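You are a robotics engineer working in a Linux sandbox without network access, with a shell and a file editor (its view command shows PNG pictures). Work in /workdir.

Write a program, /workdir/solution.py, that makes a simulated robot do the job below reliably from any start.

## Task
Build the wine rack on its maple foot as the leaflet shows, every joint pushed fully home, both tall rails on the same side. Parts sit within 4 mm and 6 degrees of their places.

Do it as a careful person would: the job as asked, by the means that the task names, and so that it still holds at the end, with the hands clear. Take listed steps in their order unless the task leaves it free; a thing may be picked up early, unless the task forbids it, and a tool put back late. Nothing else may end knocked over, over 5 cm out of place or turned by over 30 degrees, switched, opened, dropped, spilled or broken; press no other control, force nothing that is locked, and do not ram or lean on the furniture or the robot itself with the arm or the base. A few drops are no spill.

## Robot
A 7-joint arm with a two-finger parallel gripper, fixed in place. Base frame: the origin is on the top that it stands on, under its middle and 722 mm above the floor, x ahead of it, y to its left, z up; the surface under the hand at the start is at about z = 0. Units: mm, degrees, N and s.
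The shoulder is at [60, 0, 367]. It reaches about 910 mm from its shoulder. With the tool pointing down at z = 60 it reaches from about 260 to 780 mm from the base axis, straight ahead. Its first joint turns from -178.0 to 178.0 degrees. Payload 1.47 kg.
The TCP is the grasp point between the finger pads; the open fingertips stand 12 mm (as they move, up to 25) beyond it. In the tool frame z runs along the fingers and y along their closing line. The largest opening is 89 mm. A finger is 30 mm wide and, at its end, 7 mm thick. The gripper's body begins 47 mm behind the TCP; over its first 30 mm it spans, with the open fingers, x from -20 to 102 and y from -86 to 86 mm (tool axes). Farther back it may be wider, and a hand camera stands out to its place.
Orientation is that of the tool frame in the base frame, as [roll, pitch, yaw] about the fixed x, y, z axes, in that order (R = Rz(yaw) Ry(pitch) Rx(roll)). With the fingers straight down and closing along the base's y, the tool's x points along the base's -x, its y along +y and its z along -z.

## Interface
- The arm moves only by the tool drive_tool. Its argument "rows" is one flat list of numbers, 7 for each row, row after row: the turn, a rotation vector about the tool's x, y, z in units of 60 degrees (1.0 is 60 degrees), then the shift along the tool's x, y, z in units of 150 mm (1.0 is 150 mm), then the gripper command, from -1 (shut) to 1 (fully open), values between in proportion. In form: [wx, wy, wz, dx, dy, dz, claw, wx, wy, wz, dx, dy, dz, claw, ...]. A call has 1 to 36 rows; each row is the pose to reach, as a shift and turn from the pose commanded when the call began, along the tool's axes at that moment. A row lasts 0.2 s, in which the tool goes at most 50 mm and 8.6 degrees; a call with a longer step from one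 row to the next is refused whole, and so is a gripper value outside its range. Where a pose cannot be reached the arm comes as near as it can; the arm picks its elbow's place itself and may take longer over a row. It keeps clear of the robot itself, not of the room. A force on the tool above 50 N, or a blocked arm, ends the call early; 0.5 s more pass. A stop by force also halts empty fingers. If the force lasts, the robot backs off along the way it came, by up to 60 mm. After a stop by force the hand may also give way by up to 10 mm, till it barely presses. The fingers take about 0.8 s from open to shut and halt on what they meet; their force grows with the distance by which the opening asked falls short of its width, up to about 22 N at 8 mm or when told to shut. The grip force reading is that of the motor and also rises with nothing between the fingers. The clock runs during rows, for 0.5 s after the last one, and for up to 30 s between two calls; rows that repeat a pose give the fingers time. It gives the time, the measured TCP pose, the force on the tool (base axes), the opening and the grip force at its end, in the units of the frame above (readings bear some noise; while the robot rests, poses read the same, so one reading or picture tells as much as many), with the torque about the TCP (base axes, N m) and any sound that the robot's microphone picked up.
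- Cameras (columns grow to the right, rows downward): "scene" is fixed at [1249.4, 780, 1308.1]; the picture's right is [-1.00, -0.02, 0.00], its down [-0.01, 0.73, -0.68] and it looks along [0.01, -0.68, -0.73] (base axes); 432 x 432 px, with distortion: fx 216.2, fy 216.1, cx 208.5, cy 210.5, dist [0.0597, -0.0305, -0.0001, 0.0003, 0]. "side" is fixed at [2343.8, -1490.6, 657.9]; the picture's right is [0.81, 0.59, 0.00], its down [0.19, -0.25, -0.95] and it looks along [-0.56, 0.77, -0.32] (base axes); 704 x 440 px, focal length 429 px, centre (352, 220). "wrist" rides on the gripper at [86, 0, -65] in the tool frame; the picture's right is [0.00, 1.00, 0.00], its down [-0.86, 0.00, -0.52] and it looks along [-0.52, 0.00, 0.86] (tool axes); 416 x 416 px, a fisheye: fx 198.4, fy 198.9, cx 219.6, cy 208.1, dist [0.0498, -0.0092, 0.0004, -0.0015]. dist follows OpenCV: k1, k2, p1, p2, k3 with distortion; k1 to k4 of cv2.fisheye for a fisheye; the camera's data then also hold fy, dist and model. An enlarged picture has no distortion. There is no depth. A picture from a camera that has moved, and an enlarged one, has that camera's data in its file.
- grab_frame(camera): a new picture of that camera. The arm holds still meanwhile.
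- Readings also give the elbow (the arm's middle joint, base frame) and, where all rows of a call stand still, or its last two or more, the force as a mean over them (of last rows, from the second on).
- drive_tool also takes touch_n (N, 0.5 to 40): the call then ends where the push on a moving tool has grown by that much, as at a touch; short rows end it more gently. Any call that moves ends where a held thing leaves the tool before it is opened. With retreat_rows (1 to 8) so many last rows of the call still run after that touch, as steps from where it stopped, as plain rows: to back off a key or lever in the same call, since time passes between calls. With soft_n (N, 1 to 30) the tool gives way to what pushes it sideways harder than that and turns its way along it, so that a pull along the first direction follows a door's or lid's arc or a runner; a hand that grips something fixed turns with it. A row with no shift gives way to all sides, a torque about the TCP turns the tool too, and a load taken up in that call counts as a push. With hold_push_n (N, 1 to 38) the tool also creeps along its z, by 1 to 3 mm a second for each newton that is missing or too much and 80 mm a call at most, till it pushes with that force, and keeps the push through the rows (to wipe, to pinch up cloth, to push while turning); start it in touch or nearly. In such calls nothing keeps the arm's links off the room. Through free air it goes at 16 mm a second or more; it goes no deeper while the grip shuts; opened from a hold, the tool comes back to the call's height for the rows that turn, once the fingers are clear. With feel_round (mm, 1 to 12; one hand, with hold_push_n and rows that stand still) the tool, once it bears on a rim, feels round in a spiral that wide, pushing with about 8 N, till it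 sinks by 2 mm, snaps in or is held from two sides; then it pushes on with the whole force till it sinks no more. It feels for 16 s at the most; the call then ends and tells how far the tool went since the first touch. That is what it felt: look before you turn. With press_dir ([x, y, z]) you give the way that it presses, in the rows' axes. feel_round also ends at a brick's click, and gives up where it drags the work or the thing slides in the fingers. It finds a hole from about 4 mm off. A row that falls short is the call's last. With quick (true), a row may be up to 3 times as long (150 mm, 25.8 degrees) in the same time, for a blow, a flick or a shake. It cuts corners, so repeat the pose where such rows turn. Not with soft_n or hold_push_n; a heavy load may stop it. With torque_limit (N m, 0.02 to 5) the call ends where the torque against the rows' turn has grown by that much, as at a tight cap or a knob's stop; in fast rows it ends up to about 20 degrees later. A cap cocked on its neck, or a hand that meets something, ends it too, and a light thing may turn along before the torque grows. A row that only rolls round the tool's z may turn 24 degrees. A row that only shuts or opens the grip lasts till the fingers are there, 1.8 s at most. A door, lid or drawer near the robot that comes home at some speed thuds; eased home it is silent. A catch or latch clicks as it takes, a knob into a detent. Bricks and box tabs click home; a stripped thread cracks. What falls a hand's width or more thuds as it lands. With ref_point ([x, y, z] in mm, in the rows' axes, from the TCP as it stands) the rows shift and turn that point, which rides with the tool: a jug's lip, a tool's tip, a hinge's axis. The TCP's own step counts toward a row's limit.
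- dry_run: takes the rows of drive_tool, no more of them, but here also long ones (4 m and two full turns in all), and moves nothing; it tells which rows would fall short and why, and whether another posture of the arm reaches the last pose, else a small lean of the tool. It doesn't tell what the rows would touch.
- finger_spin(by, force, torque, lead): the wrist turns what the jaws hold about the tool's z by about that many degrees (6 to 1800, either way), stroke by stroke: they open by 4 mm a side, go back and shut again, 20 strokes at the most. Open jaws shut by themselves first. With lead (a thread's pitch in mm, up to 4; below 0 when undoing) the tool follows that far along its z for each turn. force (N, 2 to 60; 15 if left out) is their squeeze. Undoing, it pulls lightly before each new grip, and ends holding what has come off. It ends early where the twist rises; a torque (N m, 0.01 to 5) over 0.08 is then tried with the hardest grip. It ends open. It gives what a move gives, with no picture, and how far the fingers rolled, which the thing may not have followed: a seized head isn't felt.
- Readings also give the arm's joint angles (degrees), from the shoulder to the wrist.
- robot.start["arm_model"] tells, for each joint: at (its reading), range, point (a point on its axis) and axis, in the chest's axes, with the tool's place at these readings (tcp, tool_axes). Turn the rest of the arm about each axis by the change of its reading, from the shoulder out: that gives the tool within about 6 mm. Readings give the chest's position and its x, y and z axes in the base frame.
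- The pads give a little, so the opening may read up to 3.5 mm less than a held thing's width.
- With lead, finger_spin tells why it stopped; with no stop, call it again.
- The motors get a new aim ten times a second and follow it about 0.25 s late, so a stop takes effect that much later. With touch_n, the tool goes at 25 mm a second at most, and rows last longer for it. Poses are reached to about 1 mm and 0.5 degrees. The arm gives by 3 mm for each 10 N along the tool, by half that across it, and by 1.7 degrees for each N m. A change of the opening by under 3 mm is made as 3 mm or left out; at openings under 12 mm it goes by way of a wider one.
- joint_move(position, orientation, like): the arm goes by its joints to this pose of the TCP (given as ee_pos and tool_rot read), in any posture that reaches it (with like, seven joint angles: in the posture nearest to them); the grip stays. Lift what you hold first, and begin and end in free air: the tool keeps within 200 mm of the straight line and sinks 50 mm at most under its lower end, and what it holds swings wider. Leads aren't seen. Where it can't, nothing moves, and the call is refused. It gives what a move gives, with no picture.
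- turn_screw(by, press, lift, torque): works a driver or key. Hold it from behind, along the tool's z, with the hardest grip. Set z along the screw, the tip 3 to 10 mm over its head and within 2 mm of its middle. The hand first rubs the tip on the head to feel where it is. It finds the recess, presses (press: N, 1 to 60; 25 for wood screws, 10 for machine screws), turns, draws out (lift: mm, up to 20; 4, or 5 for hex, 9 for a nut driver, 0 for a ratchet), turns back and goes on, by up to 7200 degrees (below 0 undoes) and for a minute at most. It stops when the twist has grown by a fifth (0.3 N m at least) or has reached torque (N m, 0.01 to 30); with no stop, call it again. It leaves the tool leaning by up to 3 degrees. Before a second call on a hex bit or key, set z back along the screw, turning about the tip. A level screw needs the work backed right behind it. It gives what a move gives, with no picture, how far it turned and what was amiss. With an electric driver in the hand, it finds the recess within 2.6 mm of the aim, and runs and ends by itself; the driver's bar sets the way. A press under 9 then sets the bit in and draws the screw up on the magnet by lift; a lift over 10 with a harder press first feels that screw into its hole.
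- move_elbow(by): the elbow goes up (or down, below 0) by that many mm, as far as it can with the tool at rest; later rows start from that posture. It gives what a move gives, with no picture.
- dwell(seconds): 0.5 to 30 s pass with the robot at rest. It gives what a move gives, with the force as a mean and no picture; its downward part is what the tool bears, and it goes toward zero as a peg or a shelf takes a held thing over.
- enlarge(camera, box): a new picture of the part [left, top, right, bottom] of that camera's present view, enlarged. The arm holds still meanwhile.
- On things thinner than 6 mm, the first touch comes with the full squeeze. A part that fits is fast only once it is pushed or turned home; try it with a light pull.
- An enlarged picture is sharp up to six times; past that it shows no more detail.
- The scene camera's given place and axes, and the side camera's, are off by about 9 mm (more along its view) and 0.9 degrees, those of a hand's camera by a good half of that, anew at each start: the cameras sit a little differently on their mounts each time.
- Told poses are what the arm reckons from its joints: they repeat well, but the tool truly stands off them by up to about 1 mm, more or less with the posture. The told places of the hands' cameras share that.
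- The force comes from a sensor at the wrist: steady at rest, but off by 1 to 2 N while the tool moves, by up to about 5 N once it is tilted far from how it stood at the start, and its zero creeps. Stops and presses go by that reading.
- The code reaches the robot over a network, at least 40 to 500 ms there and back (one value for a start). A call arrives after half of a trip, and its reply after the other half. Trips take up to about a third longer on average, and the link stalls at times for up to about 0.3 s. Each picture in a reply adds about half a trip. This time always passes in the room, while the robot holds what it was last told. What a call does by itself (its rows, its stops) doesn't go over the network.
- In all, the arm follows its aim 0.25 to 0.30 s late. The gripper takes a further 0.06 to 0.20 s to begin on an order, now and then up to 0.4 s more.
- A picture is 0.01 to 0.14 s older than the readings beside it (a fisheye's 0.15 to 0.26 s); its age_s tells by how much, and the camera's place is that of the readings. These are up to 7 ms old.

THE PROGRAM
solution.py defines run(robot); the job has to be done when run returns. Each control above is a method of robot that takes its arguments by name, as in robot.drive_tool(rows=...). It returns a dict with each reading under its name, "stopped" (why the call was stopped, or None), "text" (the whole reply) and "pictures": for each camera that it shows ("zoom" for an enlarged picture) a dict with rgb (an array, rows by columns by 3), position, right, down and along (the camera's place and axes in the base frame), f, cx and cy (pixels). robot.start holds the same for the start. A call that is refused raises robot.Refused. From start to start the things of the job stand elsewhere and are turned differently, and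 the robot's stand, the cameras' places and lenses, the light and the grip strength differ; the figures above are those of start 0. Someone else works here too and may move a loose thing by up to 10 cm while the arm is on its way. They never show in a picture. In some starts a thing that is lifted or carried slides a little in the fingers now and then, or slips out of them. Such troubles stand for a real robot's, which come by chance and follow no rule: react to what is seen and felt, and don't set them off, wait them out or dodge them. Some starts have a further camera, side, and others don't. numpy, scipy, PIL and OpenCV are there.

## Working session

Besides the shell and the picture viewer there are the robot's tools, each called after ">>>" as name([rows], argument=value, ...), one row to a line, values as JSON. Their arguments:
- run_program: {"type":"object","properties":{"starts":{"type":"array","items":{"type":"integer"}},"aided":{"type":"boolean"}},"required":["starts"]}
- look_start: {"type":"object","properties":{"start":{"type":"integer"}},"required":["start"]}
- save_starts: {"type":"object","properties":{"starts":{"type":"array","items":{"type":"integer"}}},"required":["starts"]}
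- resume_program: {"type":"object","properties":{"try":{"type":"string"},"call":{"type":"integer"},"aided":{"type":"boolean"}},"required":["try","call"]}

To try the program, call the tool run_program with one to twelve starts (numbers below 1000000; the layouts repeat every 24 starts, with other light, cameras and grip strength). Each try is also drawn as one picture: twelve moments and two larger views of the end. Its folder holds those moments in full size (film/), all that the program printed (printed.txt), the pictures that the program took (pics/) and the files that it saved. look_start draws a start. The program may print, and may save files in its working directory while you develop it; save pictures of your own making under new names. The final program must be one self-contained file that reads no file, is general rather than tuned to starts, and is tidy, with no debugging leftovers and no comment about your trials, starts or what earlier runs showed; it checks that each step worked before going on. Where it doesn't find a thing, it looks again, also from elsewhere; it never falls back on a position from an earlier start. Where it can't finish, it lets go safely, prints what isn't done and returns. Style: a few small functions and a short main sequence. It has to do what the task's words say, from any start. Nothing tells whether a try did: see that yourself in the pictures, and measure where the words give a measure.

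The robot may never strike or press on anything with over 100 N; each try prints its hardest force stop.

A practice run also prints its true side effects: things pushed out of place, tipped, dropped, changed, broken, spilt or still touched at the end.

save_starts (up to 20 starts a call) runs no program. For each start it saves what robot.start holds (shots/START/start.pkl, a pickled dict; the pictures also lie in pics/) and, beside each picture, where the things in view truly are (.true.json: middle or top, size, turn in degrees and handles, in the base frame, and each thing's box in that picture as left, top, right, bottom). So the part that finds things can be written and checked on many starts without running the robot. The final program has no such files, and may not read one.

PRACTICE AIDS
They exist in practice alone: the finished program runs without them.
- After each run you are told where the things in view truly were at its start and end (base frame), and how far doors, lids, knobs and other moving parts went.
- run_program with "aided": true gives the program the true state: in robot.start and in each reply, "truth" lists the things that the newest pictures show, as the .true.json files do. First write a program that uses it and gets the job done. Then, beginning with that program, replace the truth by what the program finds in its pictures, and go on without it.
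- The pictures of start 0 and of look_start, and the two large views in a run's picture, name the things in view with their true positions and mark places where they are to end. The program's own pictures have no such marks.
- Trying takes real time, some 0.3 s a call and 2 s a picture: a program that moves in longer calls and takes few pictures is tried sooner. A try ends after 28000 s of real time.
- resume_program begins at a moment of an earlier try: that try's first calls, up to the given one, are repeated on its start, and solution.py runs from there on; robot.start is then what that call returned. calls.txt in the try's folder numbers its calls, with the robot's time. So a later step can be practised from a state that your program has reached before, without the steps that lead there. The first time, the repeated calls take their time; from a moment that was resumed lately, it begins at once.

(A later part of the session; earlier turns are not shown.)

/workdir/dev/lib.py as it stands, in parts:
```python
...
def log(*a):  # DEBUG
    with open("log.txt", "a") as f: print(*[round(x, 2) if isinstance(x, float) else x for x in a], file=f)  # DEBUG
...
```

>>> run_program(starts=[3003,3004,3006,3009,3010,3011,3012,3013,3016,3017,3020,3021])

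```text
start 3003: the program ran to its end; ended at 737 s after 503 calls; force stops 0; side effects: none; picture: runs/085_start3003/film.png
truly, at the start (base frame, mm): tall notched rail middle [679.0, -148.0, 45.0], turned -135.0 degrees; low scalloped rail middle [718.0, -188.0, 35.0], turned -135.0 degrees; notched maple runner middle [588.0, 147.0, 25.0], turned -145.0 degrees; tall notched rail middle [758.0, -228.0, 45.0], turned -135.0 degrees; low scalloped rail middle [798.0, -267.0, 35.0], turned -135.0 degrees; notched maple runner middle [366.0, 164.0, 25.0], turned 135.0 degrees; turned walnut post middle [355.0, 324.0, 89.0], turned 135.0 degrees; red finial middle [474.0, 184.0, 27.0], turned 138.0 degrees; turned walnut post middle [305.0, 274.0, 89.0], turned 135.0 degrees; red finial middle [376.0, 369.0, 27.0], turned 160.0 degrees; turned walnut post middle [256.0, 225.0, 89.0], turned 135.0 degrees; red finial middle [269.0, 53.0, 27.0], turned 178.0 degrees; turned walnut post middle [206.0, 175.0, 89.0], turned 135.0 degrees; red finial middle [259.0, 155.0, 27.0], turned -8.0 degrees
truly, at the end (base frame, mm): tall notched rail middle [561.0, 13.0, 45.0], turned 135.0 degrees; low scalloped rail middle [476.0, -72.0, 35.0], turned 135.0 degrees; notched maple runner middle [610.0, -122.0, 146.0], turned -45.0 degrees; tall notched rail middle [561.0, 13.0, 166.0], turned -45.0 degrees; low scalloped rail middle [476.0, -72.0, 156.0], turned -45.0 degrees; notched maple runner middle [427.0, 62.0, 146.0], turned 135.0 degrees; turned walnut post middle [676.0, -56.0, 97.0], turned 91.0 degrees; red finial middle [676.0, -56.0, 174.0], turned 110.0 degrees; turned walnut post middle [492.0, 128.0, 97.0], turned 105.0 degrees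; red finial middle [492.0, 128.0, 174.0], turned 141.0 degrees; turned walnut post middle [545.0, -187.0, 97.0], turned 78.0 degrees; red finial middle [545.0, -187.0, 174.0], turned 166.0 degrees; turned walnut post middle [361.0, -4.0, 97.0], turned 90.0 degrees; red finial middle [361.0, -4.0, 174.0], turned -25.0 degrees; maple rack foot middle [518.0, -30.0, 25.0], turned 135.0 degrees; wine rack parts board middle [541.0, -10.0, 15.0], turned 135.0 degrees
The rack is built.

start 3004: the program ran to its end; ended at 894 s after 503 calls; force stops 0; side effects: none; picture: runs/085_start3004/film.png
truly, at the start (base frame, mm): tall notched rail middle [375.0, -585.0, 45.0], turned 180.0 degrees; low scalloped rail middle [375.0, -641.0, 35.0], turned 180.0 degrees; notched maple runner middle [375.0, -200.0, 25.0], turned 90.0 degrees; tall notched rail middle [375.0, -697.0, 45.0], turned 180.0 degrees; low scalloped rail middle [375.0, -753.0, 35.0], turned 180.0 degrees; notched maple runner middle [375.0, -143.0, 25.0], turned 90.0 degrees; turned walnut post middle [480.0, -22.0, 89.0], turned 90.0 degrees; red finial middle [496.0, -352.0, 27.0], turned -47.0 degrees; turned walnut post middle [410.0, -22.0, 89.0], turned 90.0 degrees; red finial middle [547.0, -11.0, 15.0], turned 22.0 degrees; turned walnut post middle [340.0, -22.0, 89.0], turned 90.0 degrees; turned walnut post middle [270.0, -22.0, 89.0], turned 90.0 degrees; red finial middle [220.0, -142.0, 27.0], turned 41.0 degrees; wine rack leaflet middle [4.0, -347.0, 133.0], turned 78.0 degrees; maple rack foot middle [345.0, -390.0, 25.0], turned 90.0 degrees; wine rack parts board middle [375.0, -390.0, 15.0], turned 90.0 degrees
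truly, at the end (base frame, mm): tall notched rail middle [403.0, -388.0, 45.0], turned 90.0 degrees; low scalloped rail middle [283.0, -387.0, 35.0], turned 90.0 degrees; notched maple runner middle [342.0, -518.0, 146.0], turned 90.0 degrees; tall notched rail middle [403.0, -388.0, 166.0], turned -90.0 degrees; low scalloped rail middle [283.0, -388.0, 156.0], turned -90.0 degrees; notched maple runner middle [344.0, -258.0, 146.0], turned -90.0 degrees; turned walnut post middle [435.0, -518.0, 97.0], turned 32.0 degrees; red finial middle [435.0, -518.0, 174.0], turned -17.0 degrees; turned walnut post middle [437.0, -258.0, 97.0], turned 60.0 degrees; red finial middle [250.0, -517.0, 174.0], turned 22.0 degrees; turned walnut post middle [249.0, -517.0, 97.0], turned 14.0 degrees; red finial middle [437.0, -258.0, 174.0], turned -29.0 degrees; turned walnut post middle [251.0, -257.0, 97.0], turned 46.0 degrees; red finial middle [251.0, -257.0, 174.0], turned 41.0 degrees; maple rack foot middle [343.0, -388.0, 25.0], turned 90.0 degrees; wine rack parts board middle [375.0, -390.0, 15.0], turned 90.0 degrees
The rack is built.

start 3006: the program ran to its end; ended at 1491 s after 775 calls; force stops 1, the hardest at 69 N; side effects: none; picture: runs/085_start3006/film.png
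truly, at the start (base frame, mm): tall notched rail middle [679.0, -148.0, 45.0], turned -135.0 degrees; low scalloped rail middle [718.0, -188.0, 35.0], turned -135.0 degrees; notched maple runner middle [406.0, 124.0, 25.0], turned 135.0 degrees; tall notched rail middle [758.0, -228.0, 45.0], turned -135.0 degrees; low scalloped rail middle [798.0, -267.0, 35.0], turned -135.0 degrees; notched maple runner middle [366.0, 164.0, 25.0], turned 135.0 degrees; turned walnut post middle [355.0, 324.0, 89.0], turned 135.0 degrees; red finial middle [439.0, 291.0, 27.0], turned 23.0 degrees; turned walnut post middle [305.0, 274.0, 89.0], turned 135.0 degrees; red finial middle [601.0, 86.0, 27.0], turned 148.0 degrees; turned walnut post middle [256.0, 225.0, 89.0], turned 135.0 degrees; red finial middle [246.0, 130.0, 27.0], turned -134.0 degrees; turned walnut post middle [206.0, 175.0, 89.0], turned 135.0 degrees; red finial middle [521.0, 168.0, 27.0], turned -113.0 degrees; wine rack leaflet middle [282.0, -248.0, 133.0], turned 117.0 degrees; maple rack foot middle [520.0, -32.0, 25.0], turned 135.0 degrees
truly, at the end (base frame, mm): tall notched rail middle [556.0, -4.0, 45.0], turned 129.0 degrees; low scalloped rail middle [464.0, -80.0, 35.0], turned 129.0 degrees; notched maple runner middle [754.0, -268.0, 29.0], turned -45.0 degrees; tall notched rail middle [758.0, -228.0, 45.0], turned -135.0 degrees; low scalloped rail middle [798.0, -267.0, 35.0], turned -135.0 degrees; notched maple runner middle [371.0, 169.0, 25.0], turned 135.0 degrees; turned walnut post middle [664.0, -84.0, 97.0], turned 89.0 degrees; red finial middle [439.0, 291.0, 27.0], turned 23.0 degrees; turned walnut post middle [500.0, 118.0, 97.0], turned 94.0 degrees; red finial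 middle [679.0, -149.0, 27.0], turned -30.0 degrees; turned walnut post middle [520.0, -202.0, 97.0], turned 72.0 degrees; red finial middle [246.0, 130.0, 27.0], turned -134.0 degrees; turned walnut post middle [356.0, 0.0, 97.0], turned 81.0 degrees; red finial middle [718.0, -189.0, 27.0], turned 171.0 degrees; maple rack foot middle [510.0, -42.0, 25.0], turned 129.0 degrees; wine rack parts board middle [541.0, -11.0, 15.0], turned 135.0 degrees
Trying again: a runner is not in the fingers
Trying again: the fingers met something on their way to a finial
Trying again: the arm was stopped on its way: stopped in row 9: the force on the tool passed its limit at 69 N (the readings are from after the stop); the commanded pose is now the measured one
Trying again: the rack is not where it was
Trying again: no runner is to be had
Trying again: no runner is to be had
Trying again: no runner is to be had
Trying again: no runner is to be had
Trying again: no runner is to be had
Trying again: no runner is to be had
Trying again: no runner is to be had
Trying again: no runner is to be had
Not fitted: 1 x tall rail, 1 x low rail, 1 x runner, 4 x finial

start 3009: the program ran to its end; ended at 1180 s after 692 calls; force stops 0; side effects: none; picture: runs/085_start3009/film.png
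truly, at the start (base frame, mm): tall notched rail middle [375.0, -585.0, 45.0], turned 180.0 degrees; low scalloped rail middle [375.0, -641.0, 35.0], turned 180.0 degrees; notched maple runner middle [375.0, -200.0, 25.0], turned 90.0 degrees; tall notched rail middle [375.0, -697.0, 45.0], turned 180.0 degrees; low scalloped rail middle [375.0, -753.0, 35.0], turned 180.0 degrees; notched maple runner middle [352.0, -155.0, 25.0], turned 90.0 degrees; turned walnut post middle [480.0, -22.0, 89.0], turned 90.0 degrees; red finial middle [505.0, -246.0, 27.0], turned 166.0 degrees; turned walnut post middle [410.0, -22.0, 89.0], turned 90.0 degrees; red finial middle [221.0, -102.0, 27.0], turned 53.0 degrees; turned walnut post middle [340.0, -22.0, 89.0], turned 90.0 degrees; red finial middle [498.0, -159.0, 27.0], turned -89.0 degrees; turned walnut post middle [270.0, -22.0, 89.0], turned 90.0 degrees; red finial middle [207.0, 20.0, 15.0], turned 100.0 degrees
truly, at the end (base frame, mm): tall notched rail middle [403.0, -389.0, 45.0], turned 90.0 degrees; low scalloped rail middle [283.0, -389.0, 35.0], turned 90.0 degrees; notched maple runner middle [343.0, -519.0, 146.0], turned 90.0 degrees; tall notched rail middle [393.0, -700.0, 28.0], turned -180.0 degrees; low scalloped rail middle [373.0, -613.0, 35.0], turned -180.0 degrees; notched maple runner middle [344.0, -259.0, 146.0], turned 90.0 degrees; turned walnut post middle [436.0, -519.0, 97.0], turned 30.0 degrees; red finial middle [505.0, -246.0, 27.0], turned 166.0 degrees; turned walnut post middle [437.0, -259.0, 97.0], turned 60.0 degrees; red finial middle [221.0, -102.0, 27.0], turned 53.0 degrees; turned walnut post middle [250.0, -518.0, 97.0], turned 15.0 degrees; red finial middle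 [498.0, -159.0, 27.0], turned -89.0 degrees; turned walnut post middle [251.0, -258.0, 97.0], turned 41.0 degrees; red finial middle [207.0, 20.0, 15.0], turned 100.0 degrees; maple rack foot middle [343.0, -389.0, 25.0], turned 90.0 degrees; wine rack parts board middle [375.0, -390.0, 15.0], turned 90.0 degrees
Trying again: the arm was stopped on its way: the held thing left the tool; the commanded pose is now the measured one
Trying again: no tall rail is to be had
Trying again: no tall rail is to be had
Trying again: no tall rail is to be had
Trying again: no tall rail is to be had
Trying again: no tall rail is to be had
Trying again: no tall rail is to be had
Trying again: no tall rail is to be had
Trying again: no tall rail is to be had
Trying again: no tall rail is to be had
Trying again: no tall rail is to be had
Trying again: no tall rail is to be had
Not fitted: 1 x tall rail, 1 x low rail, 4 x finial

start 3010: the program ran to its end; ended at 679 s after 489 calls; force stops 0; side effects: none; picture: runs/085_start3010/film.png
truly, at the start (base frame, mm): tall notched rail middle [375.0, -585.0, 45.0], turned 180.0 degrees; low scalloped rail middle [375.0, -641.0, 35.0], turned 180.0 degrees; notched maple runner middle [301.0, -203.0, 25.0], turned 96.0 degrees; tall notched rail middle [375.0, -697.0, 45.0], turned 180.0 degrees; low scalloped rail middle [375.0, -753.0, 35.0], turned 180.0 degrees; notched maple runner middle [375.0, -143.0, 25.0], turned 90.0 degrees; turned walnut post middle [480.0, -22.0, 89.0], turned 90.0 degrees; red finial middle [531.0, -108.0, 27.0], turned -36.0 degrees; turned walnut post middle [410.0, -22.0, 89.0], turned 90.0 degrees; red finial middle [517.0, -229.0, 27.0], turned -102.0 degrees;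 turned walnut post middle [340.0, -22.0, 89.0], turned 90.0 degrees; red finial middle [552.0, -322.0, 12.0], turned -75.0 degrees; turned walnut post middle [270.0, -22.0, 89.0], turned 90.0 degrees; red finial middle [486.0, -75.0, 27.0], turned 100.0 degrees; maple rack foot middle [345.0, -390.0, 25.0], turned 90.0 degrees; wine rack parts board middle [375.0, -390.0, 15.0], turned 90.0 degrees
truly, at the end (base frame, mm): tall notched rail middle [405.0, -389.0, 45.0], turned 90.0 degrees; low scalloped rail middle [285.0, -389.0, 35.0], turned 90.0 degrees; notched maple runner middle [345.0, -259.0, 146.0], turned 90.0 degrees; tall notched rail middle [405.0, -389.0, 166.0], turned -90.0 degrees; low scalloped rail middle [285.0, -389.0, 156.0], turned -90.0 degrees; notched maple runner middle [346.0, -519.0, 146.0], turned 90.0 degrees; turned walnut post middle [438.0, -519.0, 97.0], turned 31.0 degrees; red finial middle [253.0, -519.0, 174.0], turned -34.0 degrees; turned walnut post middle [438.0, -259.0, 97.0], turned 60.0 degrees; red finial middle [438.0, -259.0, 174.0], turned -97.0 degrees; turned walnut post middle [252.0, -519.0, 97.0], turned 13.0 degrees; red finial middle [439.0, -519.0, 174.0], turned 62.0 degrees; turned walnut post middle [252.0, -259.0, 97.0], turned 31.0 degrees; red finial middle [253.0, -259.0, 174.0], turned -53.0 degrees; maple rack foot middle [345.0, -389.0, 25.0], turned 90.0 degrees; wine rack parts board middle [375.0, -390.0, 15.0], turned 90.0 degrees
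The rack is built.

start 3011: the program ran to its end; ended at 681 s after 493 calls; force stops 0; side effects: none; picture: runs/085_start3011/film.png
truly, at the start (base frame, mm): tall notched rail middle [679.0, -148.0, 45.0], turned -135.0 degrees; low scalloped rail middle [718.0, -188.0, 35.0], turned -135.0 degrees; notched maple runner middle [406.0, 124.0, 25.0], turned 135.0 degrees; tall notched rail middle [758.0, -228.0, 45.0], turned -135.0 degrees; low scalloped rail middle [798.0, -267.0, 35.0], turned -135.0 degrees; notched maple runner middle [366.0, 164.0, 25.0], turned 135.0 degrees; turned walnut post middle [355.0, 324.0, 89.0], turned 135.0 degrees; red finial middle [559.0, 134.0, 27.0], turned 135.0 degrees; turned walnut post middle [305.0, 274.0, 89.0], turned 135.0 degrees; red finial middle [407.0, 340.0, 27.0], turned 78.0 degrees; turned walnut post middle [256.0, 225.0, 89.0], turned 135.0 degrees; red finial middle [535.0, 214.0, 27.0], turned 37.0 degrees; turned walnut post middle [206.0, 175.0, 89.0], turned 135.0 degrees; red finial middle [224.0, 83.0, 27.0], turned 100.0 degrees; maple rack foot middle [520.0, -32.0, 25.0], turned 135.0 degrees; wine rack parts board middle [541.0, -11.0, 15.0], turned 135.0 degrees
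truly, at the end (base frame, mm): tall notched rail middle [561.0, 11.0, 45.0], turned 135.0 degrees; low scalloped rail middle [476.0, -73.0, 35.0], turned 135.0 degrees; notched maple runner middle [610.0, -123.0, 146.0], turned 135.0 degrees; tall notched rail middle [561.0, 11.0, 166.0], turned -45.0 degrees; low scalloped rail middle [476.0, -73.0, 156.0], turned -45.0 degrees; notched maple runner middle [427.0, 62.0, 146.0], turned 135.0 degrees; turned walnut post middle [676.0, -58.0, 97.0], turned 99.0 degrees; red finial middle [676.0, -58.0, 174.0], turned 121.0 degrees; turned walnut post middle [493.0, 127.0, 97.0], turned 105.0 degrees; red finial middle [544.0, -188.0, 174.0], turned 63.0 degrees; turned walnut post middle [544.0, -188.0, 97.0], turned 77.0 degrees; red finial middle [493.0, 127.0, 174.0], turned 50.0 degrees; turned walnut post middle [361.0, -4.0, 97.0], turned 90.0 degrees; red finial middle [361.0, -3.0, 174.0], turned 85.0 degrees; maple rack foot middle [518.0, -31.0, 25.0], turned 135.0 degrees; wine rack parts board middle [541.0, -10.0, 15.0], turned 135.0 degrees
The rack is built.

start 3012: the program ran to its end; ended at 764 s after 544 calls; force stops 0; side effects: none; picture: runs/085_start3012/film.png
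truly, at the start (base frame, mm): tall notched rail middle [375.0, -535.0, 45.0], turned 180.0 degrees; low scalloped rail middle [375.0, -591.0, 35.0], turned 180.0 degrees; notched maple runner middle [375.0, -150.0, 25.0], turned 90.0 degrees; tall notched rail middle [375.0, -647.0, 45.0], turned 180.0 degrees; low scalloped rail middle [375.0, -703.0, 35.0], turned 180.0 degrees; notched maple runner middle [375.0, -93.0, 25.0], turned 90.0 degrees; turned walnut post middle [480.0, 28.0, 89.0], turned 90.0 degrees; red finial middle [236.0, -111.0, 27.0], turned -15.0 degrees; turned walnut post middle [410.0, 28.0, 89.0], turned 90.0 degrees; red finial middle [216.0, -51.0, 27.0], turned -80.0 degrees; turned walnut post middle [340.0, 28.0, 89.0], turned 90.0 degrees; red finial middle [317.0, -17.0, 27.0], turned -134.0 degrees; turned walnut post middle [270.0, 28.0, 89.0], turned 90.0 degrees; red finial middle [260.0, -47.0, 27.0], turned -175.0 degrees; maple rack foot middle [345.0, -340.0, 25.0], turned 90.0 degrees; wine rack parts board middle [375.0, -340.0, 15.0], turned 90.0 degrees
truly, at the end (base frame, mm): tall notched rail middle [403.0, -339.0, 45.0], turned 90.0 degrees; low scalloped rail middle [283.0, -339.0, 35.0], turned 90.0 degrees; notched maple runner middle [343.0, -469.0, 146.0], turned 90.0 degrees; tall notched rail middle [403.0, -339.0, 166.0], turned 90.0 degrees; low scalloped rail middle [283.0, -339.0, 156.0], turned -90.0 degrees; notched maple runner middle [344.0, -209.0, 146.0], turned 90.0 degrees; turned walnut post middle [436.0, -469.0, 97.0], turned 45.0 degrees; red finial middle [436.0, -469.0, 174.0], turned -39.0 degrees; turned walnut post middle [436.0, -209.0, 97.0], turned 59.0 degrees; red finial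 middle [251.0, -209.0, 174.0], turned -102.0 degrees; turned walnut post middle [250.0, -469.0, 97.0], turned 14.0 degrees; red finial middle [437.0, -209.0, 174.0], turned 149.0 degrees; turned walnut post middle [251.0, -209.0, 97.0], turned 31.0 degrees; red finial middle [251.0, -468.0, 174.0], turned 170.0 degrees; maple rack foot middle [343.0, -339.0, 25.0], turned 90.0 degrees; wine rack parts board middle [375.0, -340.0, 15.0], turned 90.0 degrees
Trying again: a finial is not where it was
The rack is built.

start 3013: the program ran to its end; ended at 1788 s after 1022 calls; force stops 0; side effects: none; picture: runs/085_start3013/film.png
truly, at the start (base frame, mm): tall notched rail middle [375.0, -585.0, 45.0], turned 180.0 degrees; low scalloped rail middle [375.0, -641.0, 35.0], turned 180.0 degrees; notched maple runner middle [375.0, -200.0, 25.0], turned 90.0 degrees; tall notched rail middle [375.0, -697.0, 45.0], turned 180.0 degrees; low scalloped rail middle [389.0, -767.0, 37.0], turned -9.0 degrees; notched maple runner middle [375.0, -143.0, 25.0], turned 90.0 degrees; turned walnut post middle [480.0, -22.0, 89.0], turned 90.0 degrees; red finial middle [295.0, -100.0, 27.0], turned 92.0 degrees; turned walnut post middle [410.0, -22.0, 89.0], turned 90.0 degrees; red finial middle [383.0, -65.0, 27.0], turned -59.0 degrees; turned walnut post middle [340.0, -22.0, 89.0], turned 90.0 degrees; red finial middle [185.0, 20.0, 12.0], turned -91.0 degrees; turned walnut post middle [270.0, -22.0, 89.0], turned 90.0 degrees; red finial middle [492.0, -252.0, 27.0], turned 5.0 degrees; maple rack foot middle [345.0, -390.0, 25.0], turned 90.0 degrees; wine rack parts board middle [375.0, -390.0, 15.0], turned 90.0 degrees
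truly, at the end (base frame, mm): tall notched rail middle [419.0, -386.0, 45.0], turned 84.0 degrees; low scalloped rail middle [299.0, -375.0, 35.0], turned 84.0 degrees; notched maple runner middle [344.0, -558.0, 25.0], turned 90.0 degrees; tall notched rail middle [416.0, -400.0, 148.0], turned 84.0 degrees; low scalloped rail middle [390.0, -767.0, 35.0], turned -9.0 degrees; notched maple runner middle [374.0, -261.0, 147.0], turned -96.0 degrees; turned walnut post middle [439.0, -519.0, 97.0], turned 27.0 degrees; red finial middle [295.0, -100.0, 27.0], turned 92.0 degrees; turned walnut post middle [466.0, -266.0, 98.0], turned 51.0 degrees; red finial middle [383.0, -65.0, 27.0], turned -59.0 degrees; turned walnut post middle [254.0, -501.0, 97.0], turned 5.0 degrees; red finial middle [185.0, 20.0, 12.0], turned -91.0 degrees; turned walnut post middle [281.0, -248.0, 98.0], turned 51.0 degrees; red finial middle [495.0, -251.0, 27.0], turned 1.0 degrees; maple rack foot middle [359.0, -380.0, 25.0], turned 84.0 degrees; wine rack parts board middle [375.0, -390.0, 15.0], turned 90.0 degrees
Trying again: a runner is not where it was
Trying again: the rack is not where it was
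Trying again: a tall rail is not in its place
Trying again: there is no clear way
Trying again: a tall rail is not in its place
Trying again: there is no clear way
Trying again: a tall rail is not in its place
Trying again: no tall rail is to be had
Trying again: no tall rail is to be had
Trying again: no tall rail is to be had
Trying again: a tall rail is not in its place
Trying again: a tall rail is not in its place
Trying again: no tall rail is to be had
Trying again: no tall rail is to be had
Not fitted: 1 x tall rail, 1 x low rail, 4 x finial

start 3016: the program ran to its end; ended at 1196 s after 679 calls; force stops 0; side effects: none; picture: runs/085_start3016/film.png
truly, at the start (base frame, mm): tall notched rail middle [375.0, -585.0, 45.0], turned 180.0 degrees; low scalloped rail middle [375.0, -641.0, 35.0], turned 180.0 degrees; notched maple runner middle [375.0, -200.0, 25.0], turned 90.0 degrees; tall notched rail middle [375.0, -697.0, 45.0], turned 180.0 degrees; low scalloped rail middle [375.0, -753.0, 35.0], turned 180.0 degrees; notched maple runner middle [375.0, -143.0, 25.0], turned 90.0 degrees; turned walnut post middle [480.0, -22.0, 89.0], turned 90.0 degrees; red finial middle [514.0, -117.0, 27.0], turned -68.0 degrees; turned walnut post middle [410.0, -22.0, 89.0], turned 90.0 degrees; red finial middle [190.0, -194.0, 12.0], turned -106.0 degrees; turned walnut post middle [340.0, -22.0, 89.0], turned 90.0 degrees; red finial middle [466.0, -104.0, 27.0], turned 10.0 degrees; turned walnut post middle [270.0, -22.0, 89.0], turned 90.0 degrees; red finial middle [423.0, -76.0, 27.0], turned -153.0 degrees; maple rack foot middle [345.0, -390.0, 25.0], turned 90.0 degrees; wine rack parts board middle [375.0, -390.0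, 15.0], turned 90.0 degrees
truly, at the end (base frame, mm): tall notched rail middle [404.0, -388.0, 45.0], turned 90.0 degrees; low scalloped rail middle [284.0, -388.0, 35.0], turned 90.0 degrees; notched maple runner middle [344.0, -518.0, 146.0], turned 90.0 degrees; tall notched rail middle [404.0, -388.0, 166.0], turned -90.0 degrees; low scalloped rail middle [284.0, -388.0, 156.0], turned -90.0 degrees; notched maple runner middle [344.0, -258.0, 146.0], turned 90.0 degrees; turned walnut post middle [437.0, -518.0, 97.0], turned 30.0 degrees; red finial middle [437.0, -518.0, 174.0], turned -69.0 degrees; turned walnut post middle [437.0, -258.0, 97.0], turned 67.0 degrees; red finial middle [251.0, -518.0, 174.0], turned 104.0 degrees; turned walnut post middle [251.0, -518.0, 97.0], turned 22.0 degrees; red finial middle [437.0, -258.0, 174.0], turned 9.0 degrees; turned walnut post middle [251.0, -259.0, 97.0], turned 30.0 degrees; red finial middle [250.0, -258.0, 174.0], turned 45.0 degrees; maple rack foot middle [344.0, -388.0, 25.0], turned 90.0 degrees; wine rack parts board middle [375.0, -390.0, 15.0], turned 90.0 degrees
Trying again: a finial is not where it was
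Trying again: the arm was stopped on its way: the held thing left the tool; the commanded pose is now the measured one
Trying again: a finial is not where it was
The rack is built.

start 3017: the program ran to its end; ended at 810 s after 503 calls; force stops 0; side effects: none; picture: runs/085_start3017/film.png
truly, at the start (base frame, mm): tall notched rail middle [375.0, -585.0, 45.0], turned 180.0 degrees; low scalloped rail middle [375.0, -641.0, 35.0], turned 180.0 degrees; notched maple runner middle [375.0, -200.0, 25.0], turned 90.0 degrees; tall notched rail middle [375.0, -697.0, 45.0], turned 180.0 degrees; low scalloped rail middle [375.0, -753.0, 35.0], turned 180.0 degrees; notched maple runner middle [375.0, -143.0, 25.0], turned 90.0 degrees; turned walnut post middle [480.0, -22.0, 89.0], turned 90.0 degrees; red finial middle [513.0, -205.0, 27.0], turned 108.0 degrees; turned walnut post middle [410.0, -22.0, 89.0], turned 90.0 degrees; red finial middle [502.0, -405.0, 27.0], turned 131.0 degrees; turned walnut post middle [340.0, -22.0, 89.0], turned 90.0 degrees; red finial middle [427.0, 34.0, 12.0], turned 169.0 degrees; turned walnut post middle [270.0, -22.0, 89.0], turned 90.0 degrees; red finial middle [237.0, -115.0, 27.0], turned 72.0 degrees; wine rack leaflet middle [16.0, -405.0, 133.0], turned 79.0 degrees; maple rack foot middle [345.0, -390.0, 25.0], turned 90.0 degrees
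truly, at the end (base frame, mm): tall notched rail middle [404.0, -388.0, 45.0], turned 90.0 degrees; low scalloped rail middle [284.0, -388.0, 35.0], turned 90.0 degrees; notched maple runner middle [344.0, -518.0, 146.0], turned 90.0 degrees; tall notched rail middle [404.0, -388.0, 166.0], turned -90.0 degrees; low scalloped rail middle [284.0, -388.0, 156.0], turned -90.0 degrees; notched maple runner middle [344.0, -258.0, 146.0], turned 90.0 degrees; turned walnut post middle [437.0, -518.0, 97.0], turned 31.0 degrees; red finial middle [251.0, -518.0, 174.0], turned 124.0 degrees; turned walnut post middle [437.0, -258.0, 97.0], turned 61.0 degrees; red finial middle [437.0, -258.0, 174.0], turned 163.0 degrees; turned walnut post middle [251.0, -518.0, 97.0], turned 13.0 degrees; red finial middle [437.0, -518.0, 174.0], turned 30.0 degrees; turned walnut post middle [251.0, -258.0, 97.0], turned 45.0 degrees; red finial middle [251.0, -258.0, 174.0], turned 80.0 degrees; maple rack foot middle [344.0, -388.0, 25.0], turned 90.0 degrees; wine rack parts board middle [375.0, -390.0, 15.0], turned 90.0 degrees
The rack is built.

start 3020: the program ran to its end; ended at 873 s after 535 calls; force stops 0; side effects: none; picture: runs/085_start3020/film.png
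truly, at the start (base frame, mm): tall notched rail middle [375.0, -585.0, 45.0], turned 180.0 degrees; low scalloped rail middle [375.0, -641.0, 35.0], turned 180.0 degrees; notched maple runner middle [375.0, -200.0, 25.0], turned 90.0 degrees; tall notched rail middle [375.0, -697.0, 45.0], turned 180.0 degrees; low scalloped rail middle [375.0, -753.0, 35.0], turned 180.0 degrees; notched maple runner middle [430.0, -82.0, 25.0], turned -80.0 degrees; turned walnut post middle [480.0, -22.0, 89.0], turned 90.0 degrees; red finial middle [534.0, -148.0, 27.0], turned 120.0 degrees; turned walnut post middle [410.0, -22.0, 89.0], turned 90.0 degrees; red finial middle [356.0, 24.0, 15.0], turned 0.0 degrees; turned walnut post middle [340.0, -22.0, 89.0], turned 90.0 degrees; red finial middle [532.0, -218.0, 27.0], turned -154.0 degrees; turned walnut post middle [270.0, -22.0, 89.0], turned 90.0 degrees; red finial middle [183.0, -11.0, 12.0], turned -64.0 degrees
truly, at the end (base frame, mm): tall notched rail middle [404.0, -389.0, 45.0], turned 90.0 degrees; low scalloped rail middle [285.0, -390.0, 35.0], turned 90.0 degrees; notched maple runner middle [345.0, -519.0, 146.0], turned 90.0 degrees; tall notched rail middle [405.0, -389.0, 166.0], turned -90.0 degrees; low scalloped rail middle [285.0, -389.0, 156.0], turned -90.0 degrees; notched maple runner middle [344.0, -259.0, 146.0], turned -90.0 degrees; turned walnut post middle [438.0, -519.0, 97.0], turned 31.0 degrees; red finial middle [438.0, -259.0, 174.0], turned 116.0 degrees; turned walnut post middle [437.0, -259.0, 97.0], turned 60.0 degrees; red finial middle [252.0, -520.0, 174.0], turned -104.0 degrees; turned walnut post middle [252.0, -520.0, 97.0], turned 13.0 degrees; red finial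 middle [438.0, -519.0, 174.0], turned -138.0 degrees; turned walnut post middle [251.0, -260.0, 97.0], turned 31.0 degrees; red finial middle [251.0, -260.0, 174.0], turned 77.0 degrees; maple rack foot middle [344.0, -389.0, 25.0], turned 90.0 degrees; wine rack parts board middle [375.0, -390.0, 15.0], turned 90.0 degrees
The rack is built.

start 3021: the program ran to its end; ended at 863 s after 533 calls; force stops 0; side effects: none; picture: runs/085_start3021/film.png
truly, at the start (base frame, mm): tall notched rail middle [375.0, -585.0, 45.0], turned 180.0 degrees; low scalloped rail middle [375.0, -641.0, 35.0], turned 180.0 degrees; notched maple runner middle [375.0, -200.0, 25.0], turned 90.0 degrees; tall notched rail middle [375.0, -697.0, 45.0], turned 180.0 degrees; low scalloped rail middle [375.0, -753.0, 35.0], turned 180.0 degrees; notched maple runner middle [375.0, -143.0, 25.0], turned 90.0 degrees; turned walnut post middle [480.0, -22.0, 89.0], turned 90.0 degrees; red finial middle [221.0, -161.0, 27.0], turned 0.0 degrees; turned walnut post middle [410.0, -22.0, 89.0], turned 90.0 degrees; red finial middle [525.0, -161.0, 27.0], turned -150.0 degrees; turned walnut post middle [340.0, -22.0, 89.0], turned 90.0 degrees; red finial middle [160.0, -110.0, 12.0], turned 165.0 degrees; turned walnut post middle [270.0, -22.0, 89.0], turned 90.0 degrees; red finial middle [344.0, -97.0, 27.0], turned -164.0 degrees
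truly, at the end (base frame, mm): tall notched rail middle [404.0, -389.0, 45.0], turned 90.0 degrees; low scalloped rail middle [284.0, -389.0, 35.0], turned 90.0 degrees; notched maple runner middle [345.0, -519.0, 146.0], turned 90.0 degrees; tall notched rail middle [404.0, -389.0, 166.0], turned -90.0 degrees; low scalloped rail middle [284.0, -389.0, 156.0], turned -90.0 degrees; notched maple runner middle [344.0, -259.0, 146.0], turned 90.0 degrees; turned walnut post middle [437.0, -519.0, 97.0], turned 31.0 degrees; red finial middle [252.0, -519.0, 174.0], turned -30.0 degrees; turned walnut post middle [437.0, -259.0, 97.0], turned 59.0 degrees; red finial middle [438.0, -519.0, 174.0], turned -149.0 degrees; turned walnut post middle [252.0, -519.0, 97.0], turned 14.0 degrees; red finial middle [251.0, -259.0, 174.0], turned 151.0 degrees; turned walnut post middle [251.0, -259.0, 97.0], turned 31.0 degrees; red finial middle [437.0, -259.0, 174.0], turned -166.0 degrees; maple rack foot middle [344.0, -389.0, 25.0], turned 90.0 degrees; wine rack parts board middle [375.0, -390.0, 15.0], turned 90.0 degrees
The rack is built.
```

```bash
cd /workdir; cat > dev/lg.sh <<'EOF'
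#!/bin/bash
# lg.sh RUN FROM TO : condensed log
grep -v "^lifted\|^gentle\|^swarm\|^  fit" /workdir/runs/$1/log.txt | sed 's/  */ /g; s/\[ /[/g; s/; the commanded.*one//' | cut -c1-${4:-150} | sed -n "${2:-1},${3:-9999}p" | cat -n
EOF
chmod +x dev/lg.sh; dev/lg.sh 085_start3013 1 135
```

```text
     1	foot 0 [342.81 -387.15 13.5 ] 0.79
     2	sighting [-1.66 -1.08 0.89 0.09 -0.31 -0.02] 0.98
     3	sighting [-0.14 -6.39 0.99 0.47 0.05 -0.09] 0.98
     4	sighting [5.05 -5.9 1.23 -0.05 0.41 -0.12] 0.94
     5	sighting [-0.7 -5.74 0.77 0.25 0.07 -0.11] 0.98
     6	mount [-5.09 1.98 1.74 0.31 0.3 -0.24] foot [344.87 -390.27 12. ] -0.11 worst 0.28
     7	rack [-0.04 0.02 0. 0. 0. 0.04] 0.95
     8	leaflet [-200. -40. -12. 1.88 -26.96 7.85] 482.0 192
     9	seen runner [29.48 246.99 -0.68 0.03 0.05 -0.05] [374.84 -143.34 11.32] 0.91
    10	seen runner [29.71 190.05 -0.45 0.02 0.04 0.02] [374.95 -200.28 11.55] 0.91
    11	seen tall rail [30.19 -194.95 -0.26 -0.03 0.03 0.05] [374.67 -585.28 11.74] 0.89
    12	seen post [134.39 368.3 2.76 0.11 0.08 0. ] [479.99 -22.24 14.76] 0.88
    13	seen tall rail [30.45 -306.46 -0.43 -0.07 0.04 0.17] [374.71 -696.8 11.57] 0.86
    14	seen low rail [30.03 -250.48 -1.3 -0.02 0.05 -0.02] [374.4 -640.81 10.7 ] 0.86
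    15	seen post [64.19 368.23 2.33 0.03 0.09 -0. ] [409.79 -22.17 14.33] 0.84
    16	seen post [-6.03 368.31 2. 0.09 0.2 -0. ] [339.57 -21.95 14. ] 0.83
    17	seen low rail [45.24 -376.13 -0.85 -0.05 -0.07 171.37] [389.36 -766.49 11.15] 0.79
    18	seen post [-76.13 368.2 2.49 0.06 0.17 -0. ] [269.46 -21.92 14.49] 0.78
    19	seen finial [146.77 138.05 0.37 0.11 -0.11 0.11] [491.91 -252.51 12.37] 0.99
    20	seen finial [-50.62 290.05 -0.27 0.04 0.18 0.11] [294.82 -100.12 11.73] 0.98
    21	seen finial [37.15 325.64 -0.2 0.19 0.24 0.11] [382.66 -64.71 11.8 ] 0.95
    22	seen finial [-145.47 419.51 -1.69 111.66 27.63 -111.82] [200.22 29.52 10.31] 0.68
    23	===== tall rail [30. -195. 33.] True [0. 0. -55.1 -0. 0. 0. ] 28 55 0 28 55 0 91.4
    24	inspect tall rail [0.22 0.71 0.36 0.55 0.11 -0.05] 0.94
    25	gripped 12.1 27.5 [0.2 -0.2 -0.1]
    26	in hand [0.35 0.41 -0.57 -0.04 -0.03 0.02] 0.87 [0.46 0.42 -0.51 -0.04 -0.18 0.03] 0.87 12.1
    27	support foot [-0.12 0. 0.38 0.06 0.02 0.03] 0.95
    28	rests -1.47 [0.24 -1.46 1.11 -0.14 0.03 0.09] [1. -0.2 -0.4] stopped in row 2: 
    29	entered [-0.75 0.69 0.05 0.26 -0.17 -0.21] [1. -0.2 -1. ] None
    30	down 1.15 [0.15 0.39 -1.15 0.16 -0.07 -0.11] [-0.9 1.4 1.7] 12.1 stopped in row 1: 
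    31	pushed 1.05 [-0.2 0.2 0.3]
    32	verify [1.02 1.12 0.56 -0.24 -0.08 0.12] 0.98 [0.98 0.88 0.75 0.74 0.57 0.85 0.46 0.33 0.82 0.43 0.3 0.38 0.42 0.36 0.35 0.34 0.27]
    33	===== low rail [30. -250. 22.] True [-0. 0. -43.5 -0. -0. 0. ] 28 55 0 28 55 0 162.1
    34	inspect low rail [0.62 -0.22 1.66 0.18 -0.05 0.09] 0.95
    35	gripped 12.1 28.8 [-0.2 -0.1 -0.1]
    36	in hand [1.25 0.49 0.07 0.07 0.06 -0.04] 0.92 [-2.13 0.38 -2.21 0.03 1.88 -0.11] 0.92 12.1
    37	support foot [-0.45 0.25 -0.07 -0.01 0.01 0.09] 0.99
    38	rests -1.16 [0.07 -1.27 0.84 0.27 0.04 0.01] [0.4 -0.1 -0.1] stopped in row 2: 
    39	entered [-0.33 0.85 0.01 -0.13 0.04 -0.06] [1.7 0. -0.3] None
    40	down 1.49 [-0.03 1.16 -1.49 -0.23 0.04 -0.06] [0.3 0.2 -0.4] 12.1 stopped in row 1: 
    41	pushed 1.39 [-1.6 0.2 0.3]
    42	verify [0.42 0.02 -0.16 -0.25 -0.18 -0.01] 0.9 [0.9 0.68 0.58 0.38 0.33 0.67 0.49 0.58 0.71 0.35 0.53 0.43 0.42 0.39 0.6 0.44 0.42]
    43	===== post [134. 368. 78.] True [0. 0. -139.5 0. -0. 0. ] 26 55 0 26 55 0 207.1
    44	inspect post [0.07 -0.06 0.16 -0.12 -0.05 0. ] 0.93
    45	gripped 9.9 28.6 [-0.1 0.1 0.1]
    46	in hand [-0.02 0.06 -0.05 0.09 0. 0. ] 0.91 [-0.04 0.07 -0.04 0.09 0.01 0. ] 0.91 9.9
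    47	support foot [-1.33 1.27 -0.08 -0.03 0.03 0.03] 0.89
    48	down 0.56 [0.95 0.07 -0.56 0.09 0.2 0. ] [-0.9 0.8 4.5] 9.9 None
    49	pushed 0.36 [0.2 -0.6 0.1]
    50	verify [0.24 0.19 0.55 -0.01 0.03 0. ] 0.93 [0.93 0.78 0.71 0.59 0.58]
    51	===== post [64. 368. 77.] True [0. 0. -139.5 -0. 0. 0. ] 26 35 0 26 55 0 253.2
    52	inspect post [0.37 -0.04 0.37 -0.02 -0.06 0. ] 0.95
    53	gripped 9.9 28.0 [0.2 -0.1 0.1]
    54	in hand [-0.48 0.99 -0.47 0.12 0.02 -0. ] 0.84 [-0.83 0.97 -1.16 0.11 -0.04 -0. ] 0.86 9.9
    55	support foot [-0.37 0.14 -0.33 -0.08 -0.02 -0.08] 0.99
    56	down 0.95 [0.38 0.13 -0.95 0.22 0.08 0. ] [0.2 -0.2 0.1] 9.9 stopped in row 17:
    57	pushed 0.65 [0.7 -0.2 0.3]
    58	verify [0.15 0.53 0.5 0.09 0.02 0. ] 0.95 [0.95 0.93 0.7 0.57 0.52]
    59	===== post [-6. 368. 77.] True [2.19 0. -143.72 -0. -30. 0. ] 26 55 0 26 55 0 293.2
    60	inspect post [1.05 -0.27 1. -0.16 -0.08 -0. ] 0.9
    61	gripped 9.9 28.0 [-0.1 0.2 0. ]
    62	in hand [-0.02 0.03 0.37 -0.05 -0.03 -0. ] 0.94 [-0.17 0.01 -0.22 -0.03 -0.56 -0. ] 0.93 9.9
    63	support foot [0.93 -0.71 0.2 0.07 -0.01 0.07] 0.94
    64	down 0.71 [0.2 -0.04 -0.94 0.03 -0.07 -0.02] [-0.3 0.2 0.4] 9.9 stopped in row 16:
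    65	pushed 0.71 [-0.3 -1.3 -0.1]
    66	verify [0.03 0.37 0.38 0.08 0.02 0. ] 0.92 [0.92 0.72 0.72 0.47 0.39]
    67	===== post [-76. 368. 77.] True [2.19 0. -143.72 0. -30. 0. ] 26 55 0 26 55 0 337.2
    68	inspect post [0.74 -0.53 -0.05 -0.09 -0.1 0. ] 0.94
    69	gripped 9.9 27.8 [0. -0.1 -0.1]
    70	in hand [0.28 -0.05 0.31 -0.07 -0.02 0. ] 0.88 [0.34 -0.05 0.12 -0.06 -0.26 0. ] 0.88 9.9
    71	support foot [-0.17 0.09 -0.09 -0. -0. -0.06] 0.95
    72	down 0.82 [-0.22 0.02 -0.82 0.09 0.02 -0.05] [-0.4 0.1 0.6] 9.9 stopped in row 16:
    73	pushed 0.42 [0.8 -0.8 -0.2]
    74	verify [-0.36 0.68 0.75 0.17 0.25 0. ] 0.93 [0.93 0.7 0.63 0.5 0.42]
    75	===== runner [30. 190. 13.] True [0.56 -0. -31.55 -0. 15. -0. ] 40 55 0 40 55 0 380.7
    76	inspect runner [0.06 0.51 0.32 0.02 0.15 0. ] 0.96
    77	gripped 24.0 27.8 [-0.3 -0.2 0.9]
    78	in hand [0.33 0.1 0.12 0.01 0. -0. ] 0.96 [0.4 0.08 -0.26 0.01 -0.15 -0. ] 0.96 24.0
    79	support foot [-0.4 0.54 0.17 0.01 0.01 -0.05] 0.96
    80	down 0.32 [1.1 1.68 -0.04 -0.29 -0. 0.01] [-0.7 1.3 7.9] 24.0 None
    81	pushed 0.12 [0.2 -0.3 0.1]
    82	verify [0.51 0.32 -0.11 0. 0.24 -0.11] 0.96 [0.96 0.83 0.59 0.48 0.43]
    83	===== runner [29. 247. 12.] True [24.44 -0. -31.55 -0. -15. 0. ] 40 55 0 40 55 0 429.7
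    84	inspect runner [0.6 0.5 0.25 0.04 0.23 0.33] 0.19
    85	TROUBLE 440.9 [68. 247. 84.] a runner is not where it was
    86	rack [8.85 55.34 -0.19 -0.02 -0.04 1.57] 0.76
    87	leaflet [-200. -40. -12. 1.88 -26.96 7.85] 449.0 192
    88	seen finial [-50.67 290.46 0.08 0.05 0.21 0.11] [294.77 -99.71 12.08] 0.99
    89	seen finial [146.65 138.37 0.33 0.12 -0.12 0.11] [491.79 -252.19 12.33] 0.98
    90	seen finial [37.32 325.59 -0.26 0.22 0.26 0.11] [382.83 -64.76 11.74] 0.95
    91	seen tall rail [30.27 -306.6 -0.73 -0.07 0.14 0.18] [374.53 -696.93 11.27] 0.87
    92	seen low rail [45.57 -375.83 -0.84 0.12 -0.05 171.64] [389.7 -766.19 11.16] 0.8
    93	seen runner [-1.3 -128.3 120.93 0.03 0.03 -0.05] [343.31 -518.57 132.93] 0.9
    94	seen finial [-145.63 411.97 -2.73 -126.75 0.68 127.19] [200.06 21.98 9.27] 0.67
    95	===== runner [-1. -128. 134.] True [-2.19 0. -32.72 -0. 30. 0. ] 40 55 0 40 55 0 495.8
    96	inspect runner [-0.25 0.07 0.2 0.05 0.03 -0.01] 0.94
    97	gripped 24.0 27.6 [0. 0. 0.3]
    98	in hand [-0.11 0.24 -0.17 0.01 0. -0.06] 0.94 [-0.11 0.24 -0.18 0.01 0.03 -0.06] 0.94 24.0
    99	support foot [-1. -0.86 0.2 -0.01 0.01 -0.06] 0.19
   100	TROUBLE 555.8 [5. 187. 219.] the rack is not where it was
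   101	set down [5.1 0.41 -8.38 0.28 -0. 0.04] [-0.3 0.4 1. ]
   102	rack [-9.73 -43.41 0. 0. -0. -1.26] 0.72
   103	leaflet [-200. -40. -12. 1.88 -26.96 7.85] 666.0 192
   104	seen finial [146.85 138.27 0.34 0.11 -0.13 0.11] [492. -252.29 12.34] 0.98
   105	seen finial [37.56 325.66 0.61 0.22 0.29 0.11] [383.07 -64.69 12.61] 0.96
   106	seen finial [-50.47 290.5 0.57 0.05 0.24 0.11] [294.97 -99.68 12.57] 0.95
   107	seen runner [3.31 186.87 -0.41 -0.09 -0.05 1.54] [348.55 -203.41 11.59] 0.91
   108	seen tall rail [30.42 -306.62 -0.47 -0.11 0.01 0.16] [374.68 -696.95 11.53] 0.87
   109	seen low rail [45.34 -375.72 -3.21 -0.21 -0.41 171.71] [389.46 -766.08 8.79] 0.85
   110	seen finial [-145.01 412.27 -2.15 125.91 2.73 -126.12] [200.67 22.28 9.85] 0.65
   111	===== runner [3. 187. 13.] True [0.56 0. -31.55 -23.49 0. -178.46] 30 55 28 40 55 -28 631.6
   112	inspect runner [-0.77 0.01 1.09 0.01 0.17 0.04] 0.94
   113	gripped 24.0 28.0 [0.1 -0.3 0.3]
   114	in hand [-0.02 0.09 -0.62 0. 0.08 -0.07] 0.87 [-0.22 0.05 -1.38 -0. 0.33 -0.11] 0.93 24.0
   115	support foot [0.89 0.21 0.55 -0.05 -0. -0.03] 0.97
   116	down 0.1 [-0. 0.4 -0.1 -0.16 -0.18 0.14] [-0.6 -0.5 0.3] 24.0 stopped in row 2: 
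   117	pushed -0.1 [-0.2 -0.9 0.8]
   118	verify [-0.56 -0.11 -0.07 0.07 0.06 0.01] 0.92 [0.92 0.66 0.54 0.5 0.52]
   119	===== tall rail [30. -307. 33.] True [-45.73 0. -59.27 -0. 35. -0. ] 28 55 0 28 55 0 713.0
   120	inspect tall rail [-0.26 0.42 1. 0.53 -0.09 -0.1 ] 0.96
   121	gripped 12.1 28.0 [-0.3 -0.3 0. ]
   122	in hand [-0.32 0.03 -0.22 -0. -0.04 -0.21] 0.94 [1.42 -0.17 -2.7 -0.02 -1. -0.14] 0.94 12.1
   123	support runner [-1.92 -0.34 0.28 -0. 0. 0.02] 0.41
   124	support runner [-0.9 -0.5 -0.62 0.01 0.01 -0.02] 0.97
   125	rests -10.78 [-5.11 2.51 9.24 0. 0.73 -0.1 ] [-0.3 -1.3 1.4] None
   126	entered [0.19 0.14 -1.25 -0.05 0.44 -0.08] [-0.3 -2.8 2. ] None
   127	down -4.17 [-3.99 -0.47 2.29 -0. 0.34 0. ] [-0.2 -4.9 3.3] 12.1 None
   128	pushed -8.27 [-0.5 -4.2 1.6]
   129	verify [0.34 1.5 -0.43 -0.5 0.02 -0.24] 0.52 [0.52 0.5 0.5 0.48 0.47 0.49 0.29 0.14 0.53 0.27 0.19 0.38 0.39 0.3 0.26 0.32 0.35]
   130	TROUBLE 766.7 [8. -32. 391.] a tall rail is not in its place
   131	rack [-0. 0.49 -0.55 0.05 0. -0.04] 0.86
   132	leaflet [-200. -40. -12. 1.88 -26.96 7.85] 459.0 192
   133	seen finial [-50.48 290.18 0.38 0.05 0.28 0.11] [294.96 -99.99 12.38] 0.99
   134	seen finial [147.02 137.95 0.39 0.1 -0.14 0.11] [492.16 -252.61 12.39] 0.99
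   135	seen finial [37.62 325.31 0.2 0.24 0.32 0.11] [383.14 -65.04 12.2 ] 0.96
```

```bash
cd /workdir; dev/lg.sh 085_start3006 75 215 130 | grep -v "seen finial\|leaflet\|seen .* rail"
```

```text
     1	===== runner [29. 190. 13.] True [0.56 0. -31.55 0. 15. -0. ] 40 55 0 40 55 0 390.4
     2	inspect runner [-0.2 0.22 -0.18 0.1 -0.03 -0.1 ] 0.97
     3	gripped 24.0 27.0 [0.3 -0.4 -0.1]
     4	in hand [-0.87 -0.38 0.68 0.05 0.02 -0.15] 0.97 [-0.88 -0.38 0.65 0.04 0.05 -0.16] 0.97 24.0
     5	support foot [1.86 1.8 0.58 0.03 -0.01 -0.03] 0.97
     6	down 0.21 [0.6 0.65 -0.06 -0.17 -0.02 0.06] [0. 0.4 -0.3] 24.0 stopped in row 2: 
     7	pushed 0.21 [0.5 0.6 0.3]
     8	verify [-0.49 -0.33 -0.23 0.12 0.18 -0.14] 0.97 [0.97 0.83 0.5 0.46 0.41]
     9	===== runner [29. 247. 13.] True [24.44 -0. -31.55 -0. -15. -0. ] 40 55 0 40 55 0 446.2
    10	inspect runner [-0.95 0.22 -0.11 -0.02 0.04 -0.01] 0.93
    11	gripped 24.0 27.2 [0. 0.6 0. ]
    12	TROUBLE 470.5 [60. 247. 85.] a runner is not in the fingers
    13	rack [36.44 114.5 0.16 0.01 -0.02 0.01] 0.73
    21	seen runner [-2.01 -127.23 120.84 -0.06 0.48 179.69] [608.06 -123.18 132.84] 0.87
    22	----- finial [140. 27. 16.] True [2.12 -7.91 -31.72 -19.61 -25.55 -73.18] 28 55 0 40 55 0 521.3
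    23	inspect finial [1.16 -0.2 -1.16 -0. -0.02 0. ] 0.96
    24	gripped 23.1 26.9 [0. 0. 0.]
    25	strayed True [-11. 38. -24. 79. 42. 82. 60.] [-28. 36. 1. 81. 29. 76. 67.]
    26	set down [-0.1 -0.3 0.19 0.04 0.1 -0.1 ] [0. 0.7 -0.1]
    27	inspect finial [-0.16 0.11 -0.11 -0.04 -0.01 0. ] 0.96
    28	----- finial [141. 140. 16.] True [0. -0. -27.5 -0. 0. -30. ] 40 55 0 40 55 0 594.1
    29	inspect finial [-0.62 0.62 -1.09 -0.1 0.09 0. ] 0.95
    30	met [0.79 0.06 -12.1 -0.17 -0.02 -0.1 ] [0.2 0.7 -0.4] 40.5 [-0.09, 0.02, -0.01]
    31	TROUBLE 614.1 [139. 141. 82.] the fingers met something on their way to a finial
    32	rack [-38.67 -114.75 -0. -0. 0. -0.24] 0.68
    37	seen runner [-1.97 -127.3 121.3 0.14 0.6 179.7 ] [608.15 -123.21 133.3 ] 0.86
    41	----- finial [141. 140. 15.] True [-0.4 0.11 -29.73 -1.31 -9.94 -14.96] 28 55 0 40 55 0 657.3
    42	inspect finial [-0.39 0.64 -0.59 -0.04 0.04 0. ] 0.93
    43	gripped 23.5 27.0 [-0.8 -1.6 -0.9]
    44	TROUBLE 701.2 [70. 130. 123.] the arm was stopped on its way: stopped in row 9: the force on the tool passed its limit at 69 N (th
    45	set down [-0.18 0.32 -0.04 0.2 -0.2 0.02] [-0.4 1. -0.1]
    46	rack [-32.69 -114.08 -0. -0. 0. -0.69] 0.69
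    53	seen runner [2.05 -127.15 121.1 0.28 0.73 179.01] [610.9 -120.27 133.1 ] 0.85
    55	===== runner [2. -127. 134.] True [-24.44 0. -31.55 -23.49 0. -178.46] 40 55 0 40 55 0 760.8
    56	inspect runner [0.15 -0.02 -0.18 -0.13 -0.01 0.11] 0.9
    57	gripped 24.0 27.2 [0. 0.1 0.6]
    58	in hand [0.33 -0.76 0.39 0.02 -0.02 -0.41] 0.95 [0.43 -0.73 0.53 0.02 -0.07 -0.41] 0.95 24.0
    59	support foot [0.21 0.12 -0.09 0. 0. 0.09] 0.41
    60	TROUBLE 819.5 [60. 245. 218.] the rack is not where it was
    61	set down [-11.61 -3.84 -38.66 0.42 -0.18 -0.39] [-0.5 0.8 -0.4]
    62	rack [-31.73 -114.45 -0. -0. 0. -0.27] 0.68
    70	seen runner [-23.01 -126.69 24.15 2.02 178.53 4.41] [592.75 -137.57 36.15] 0.7
    71	----- drag runner [-22.68 -126.05 51.88 127.62 -126.94 -0. ] [-62.68 -126.26 51.88] 0 887.9
    72	dragged [-0.86 -4.04 1.48 0.1 0.2 -0.1 ] [2.6 3.7 3.9] None
    73	rack [0.32 0.18 -0. -0. 0. 0.09] 0.7
    81	TROUBLE 983.7 [23. 317. 222.] no runner is to be had
    82	rack [0.44 0.08 -0. -0. 0. 0.19] 0.68
    90	TROUBLE 1064.0 [23. 315. 222.] no runner is to be had
    91	rack [-0.01 0.26 0. -0. 0. 0.01] 0.69
    99	TROUBLE 1138.5 [23. 317. 222.] no runner is to be had
   100	rack [-0.18 0.51 0. -0. 0. 0.04] 0.69
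   108	TROUBLE 1206.0 [23. 318. 221.] no runner is to be had
   109	rack [0.14 -0.09 -0. -0. 0. 0.05] 0.65
   117	TROUBLE 1269.3 [22. 317. 222.] no runner is to be had
   118	rack [0.06 -0.15 0. -0. 0. 0.16] 0.67
   126	TROUBLE 1330.5 [23. 317. 222.] no runner is to be had
   127	rack [-0.31 0.05 -0. -0. 0. -0.01] 0.71
   135	TROUBLE 1394.3 [23. 316. 222.] no runner is to be had
   136	rack [-0.01 0.07 -0. -0. 0. -0.04] 0.68
```

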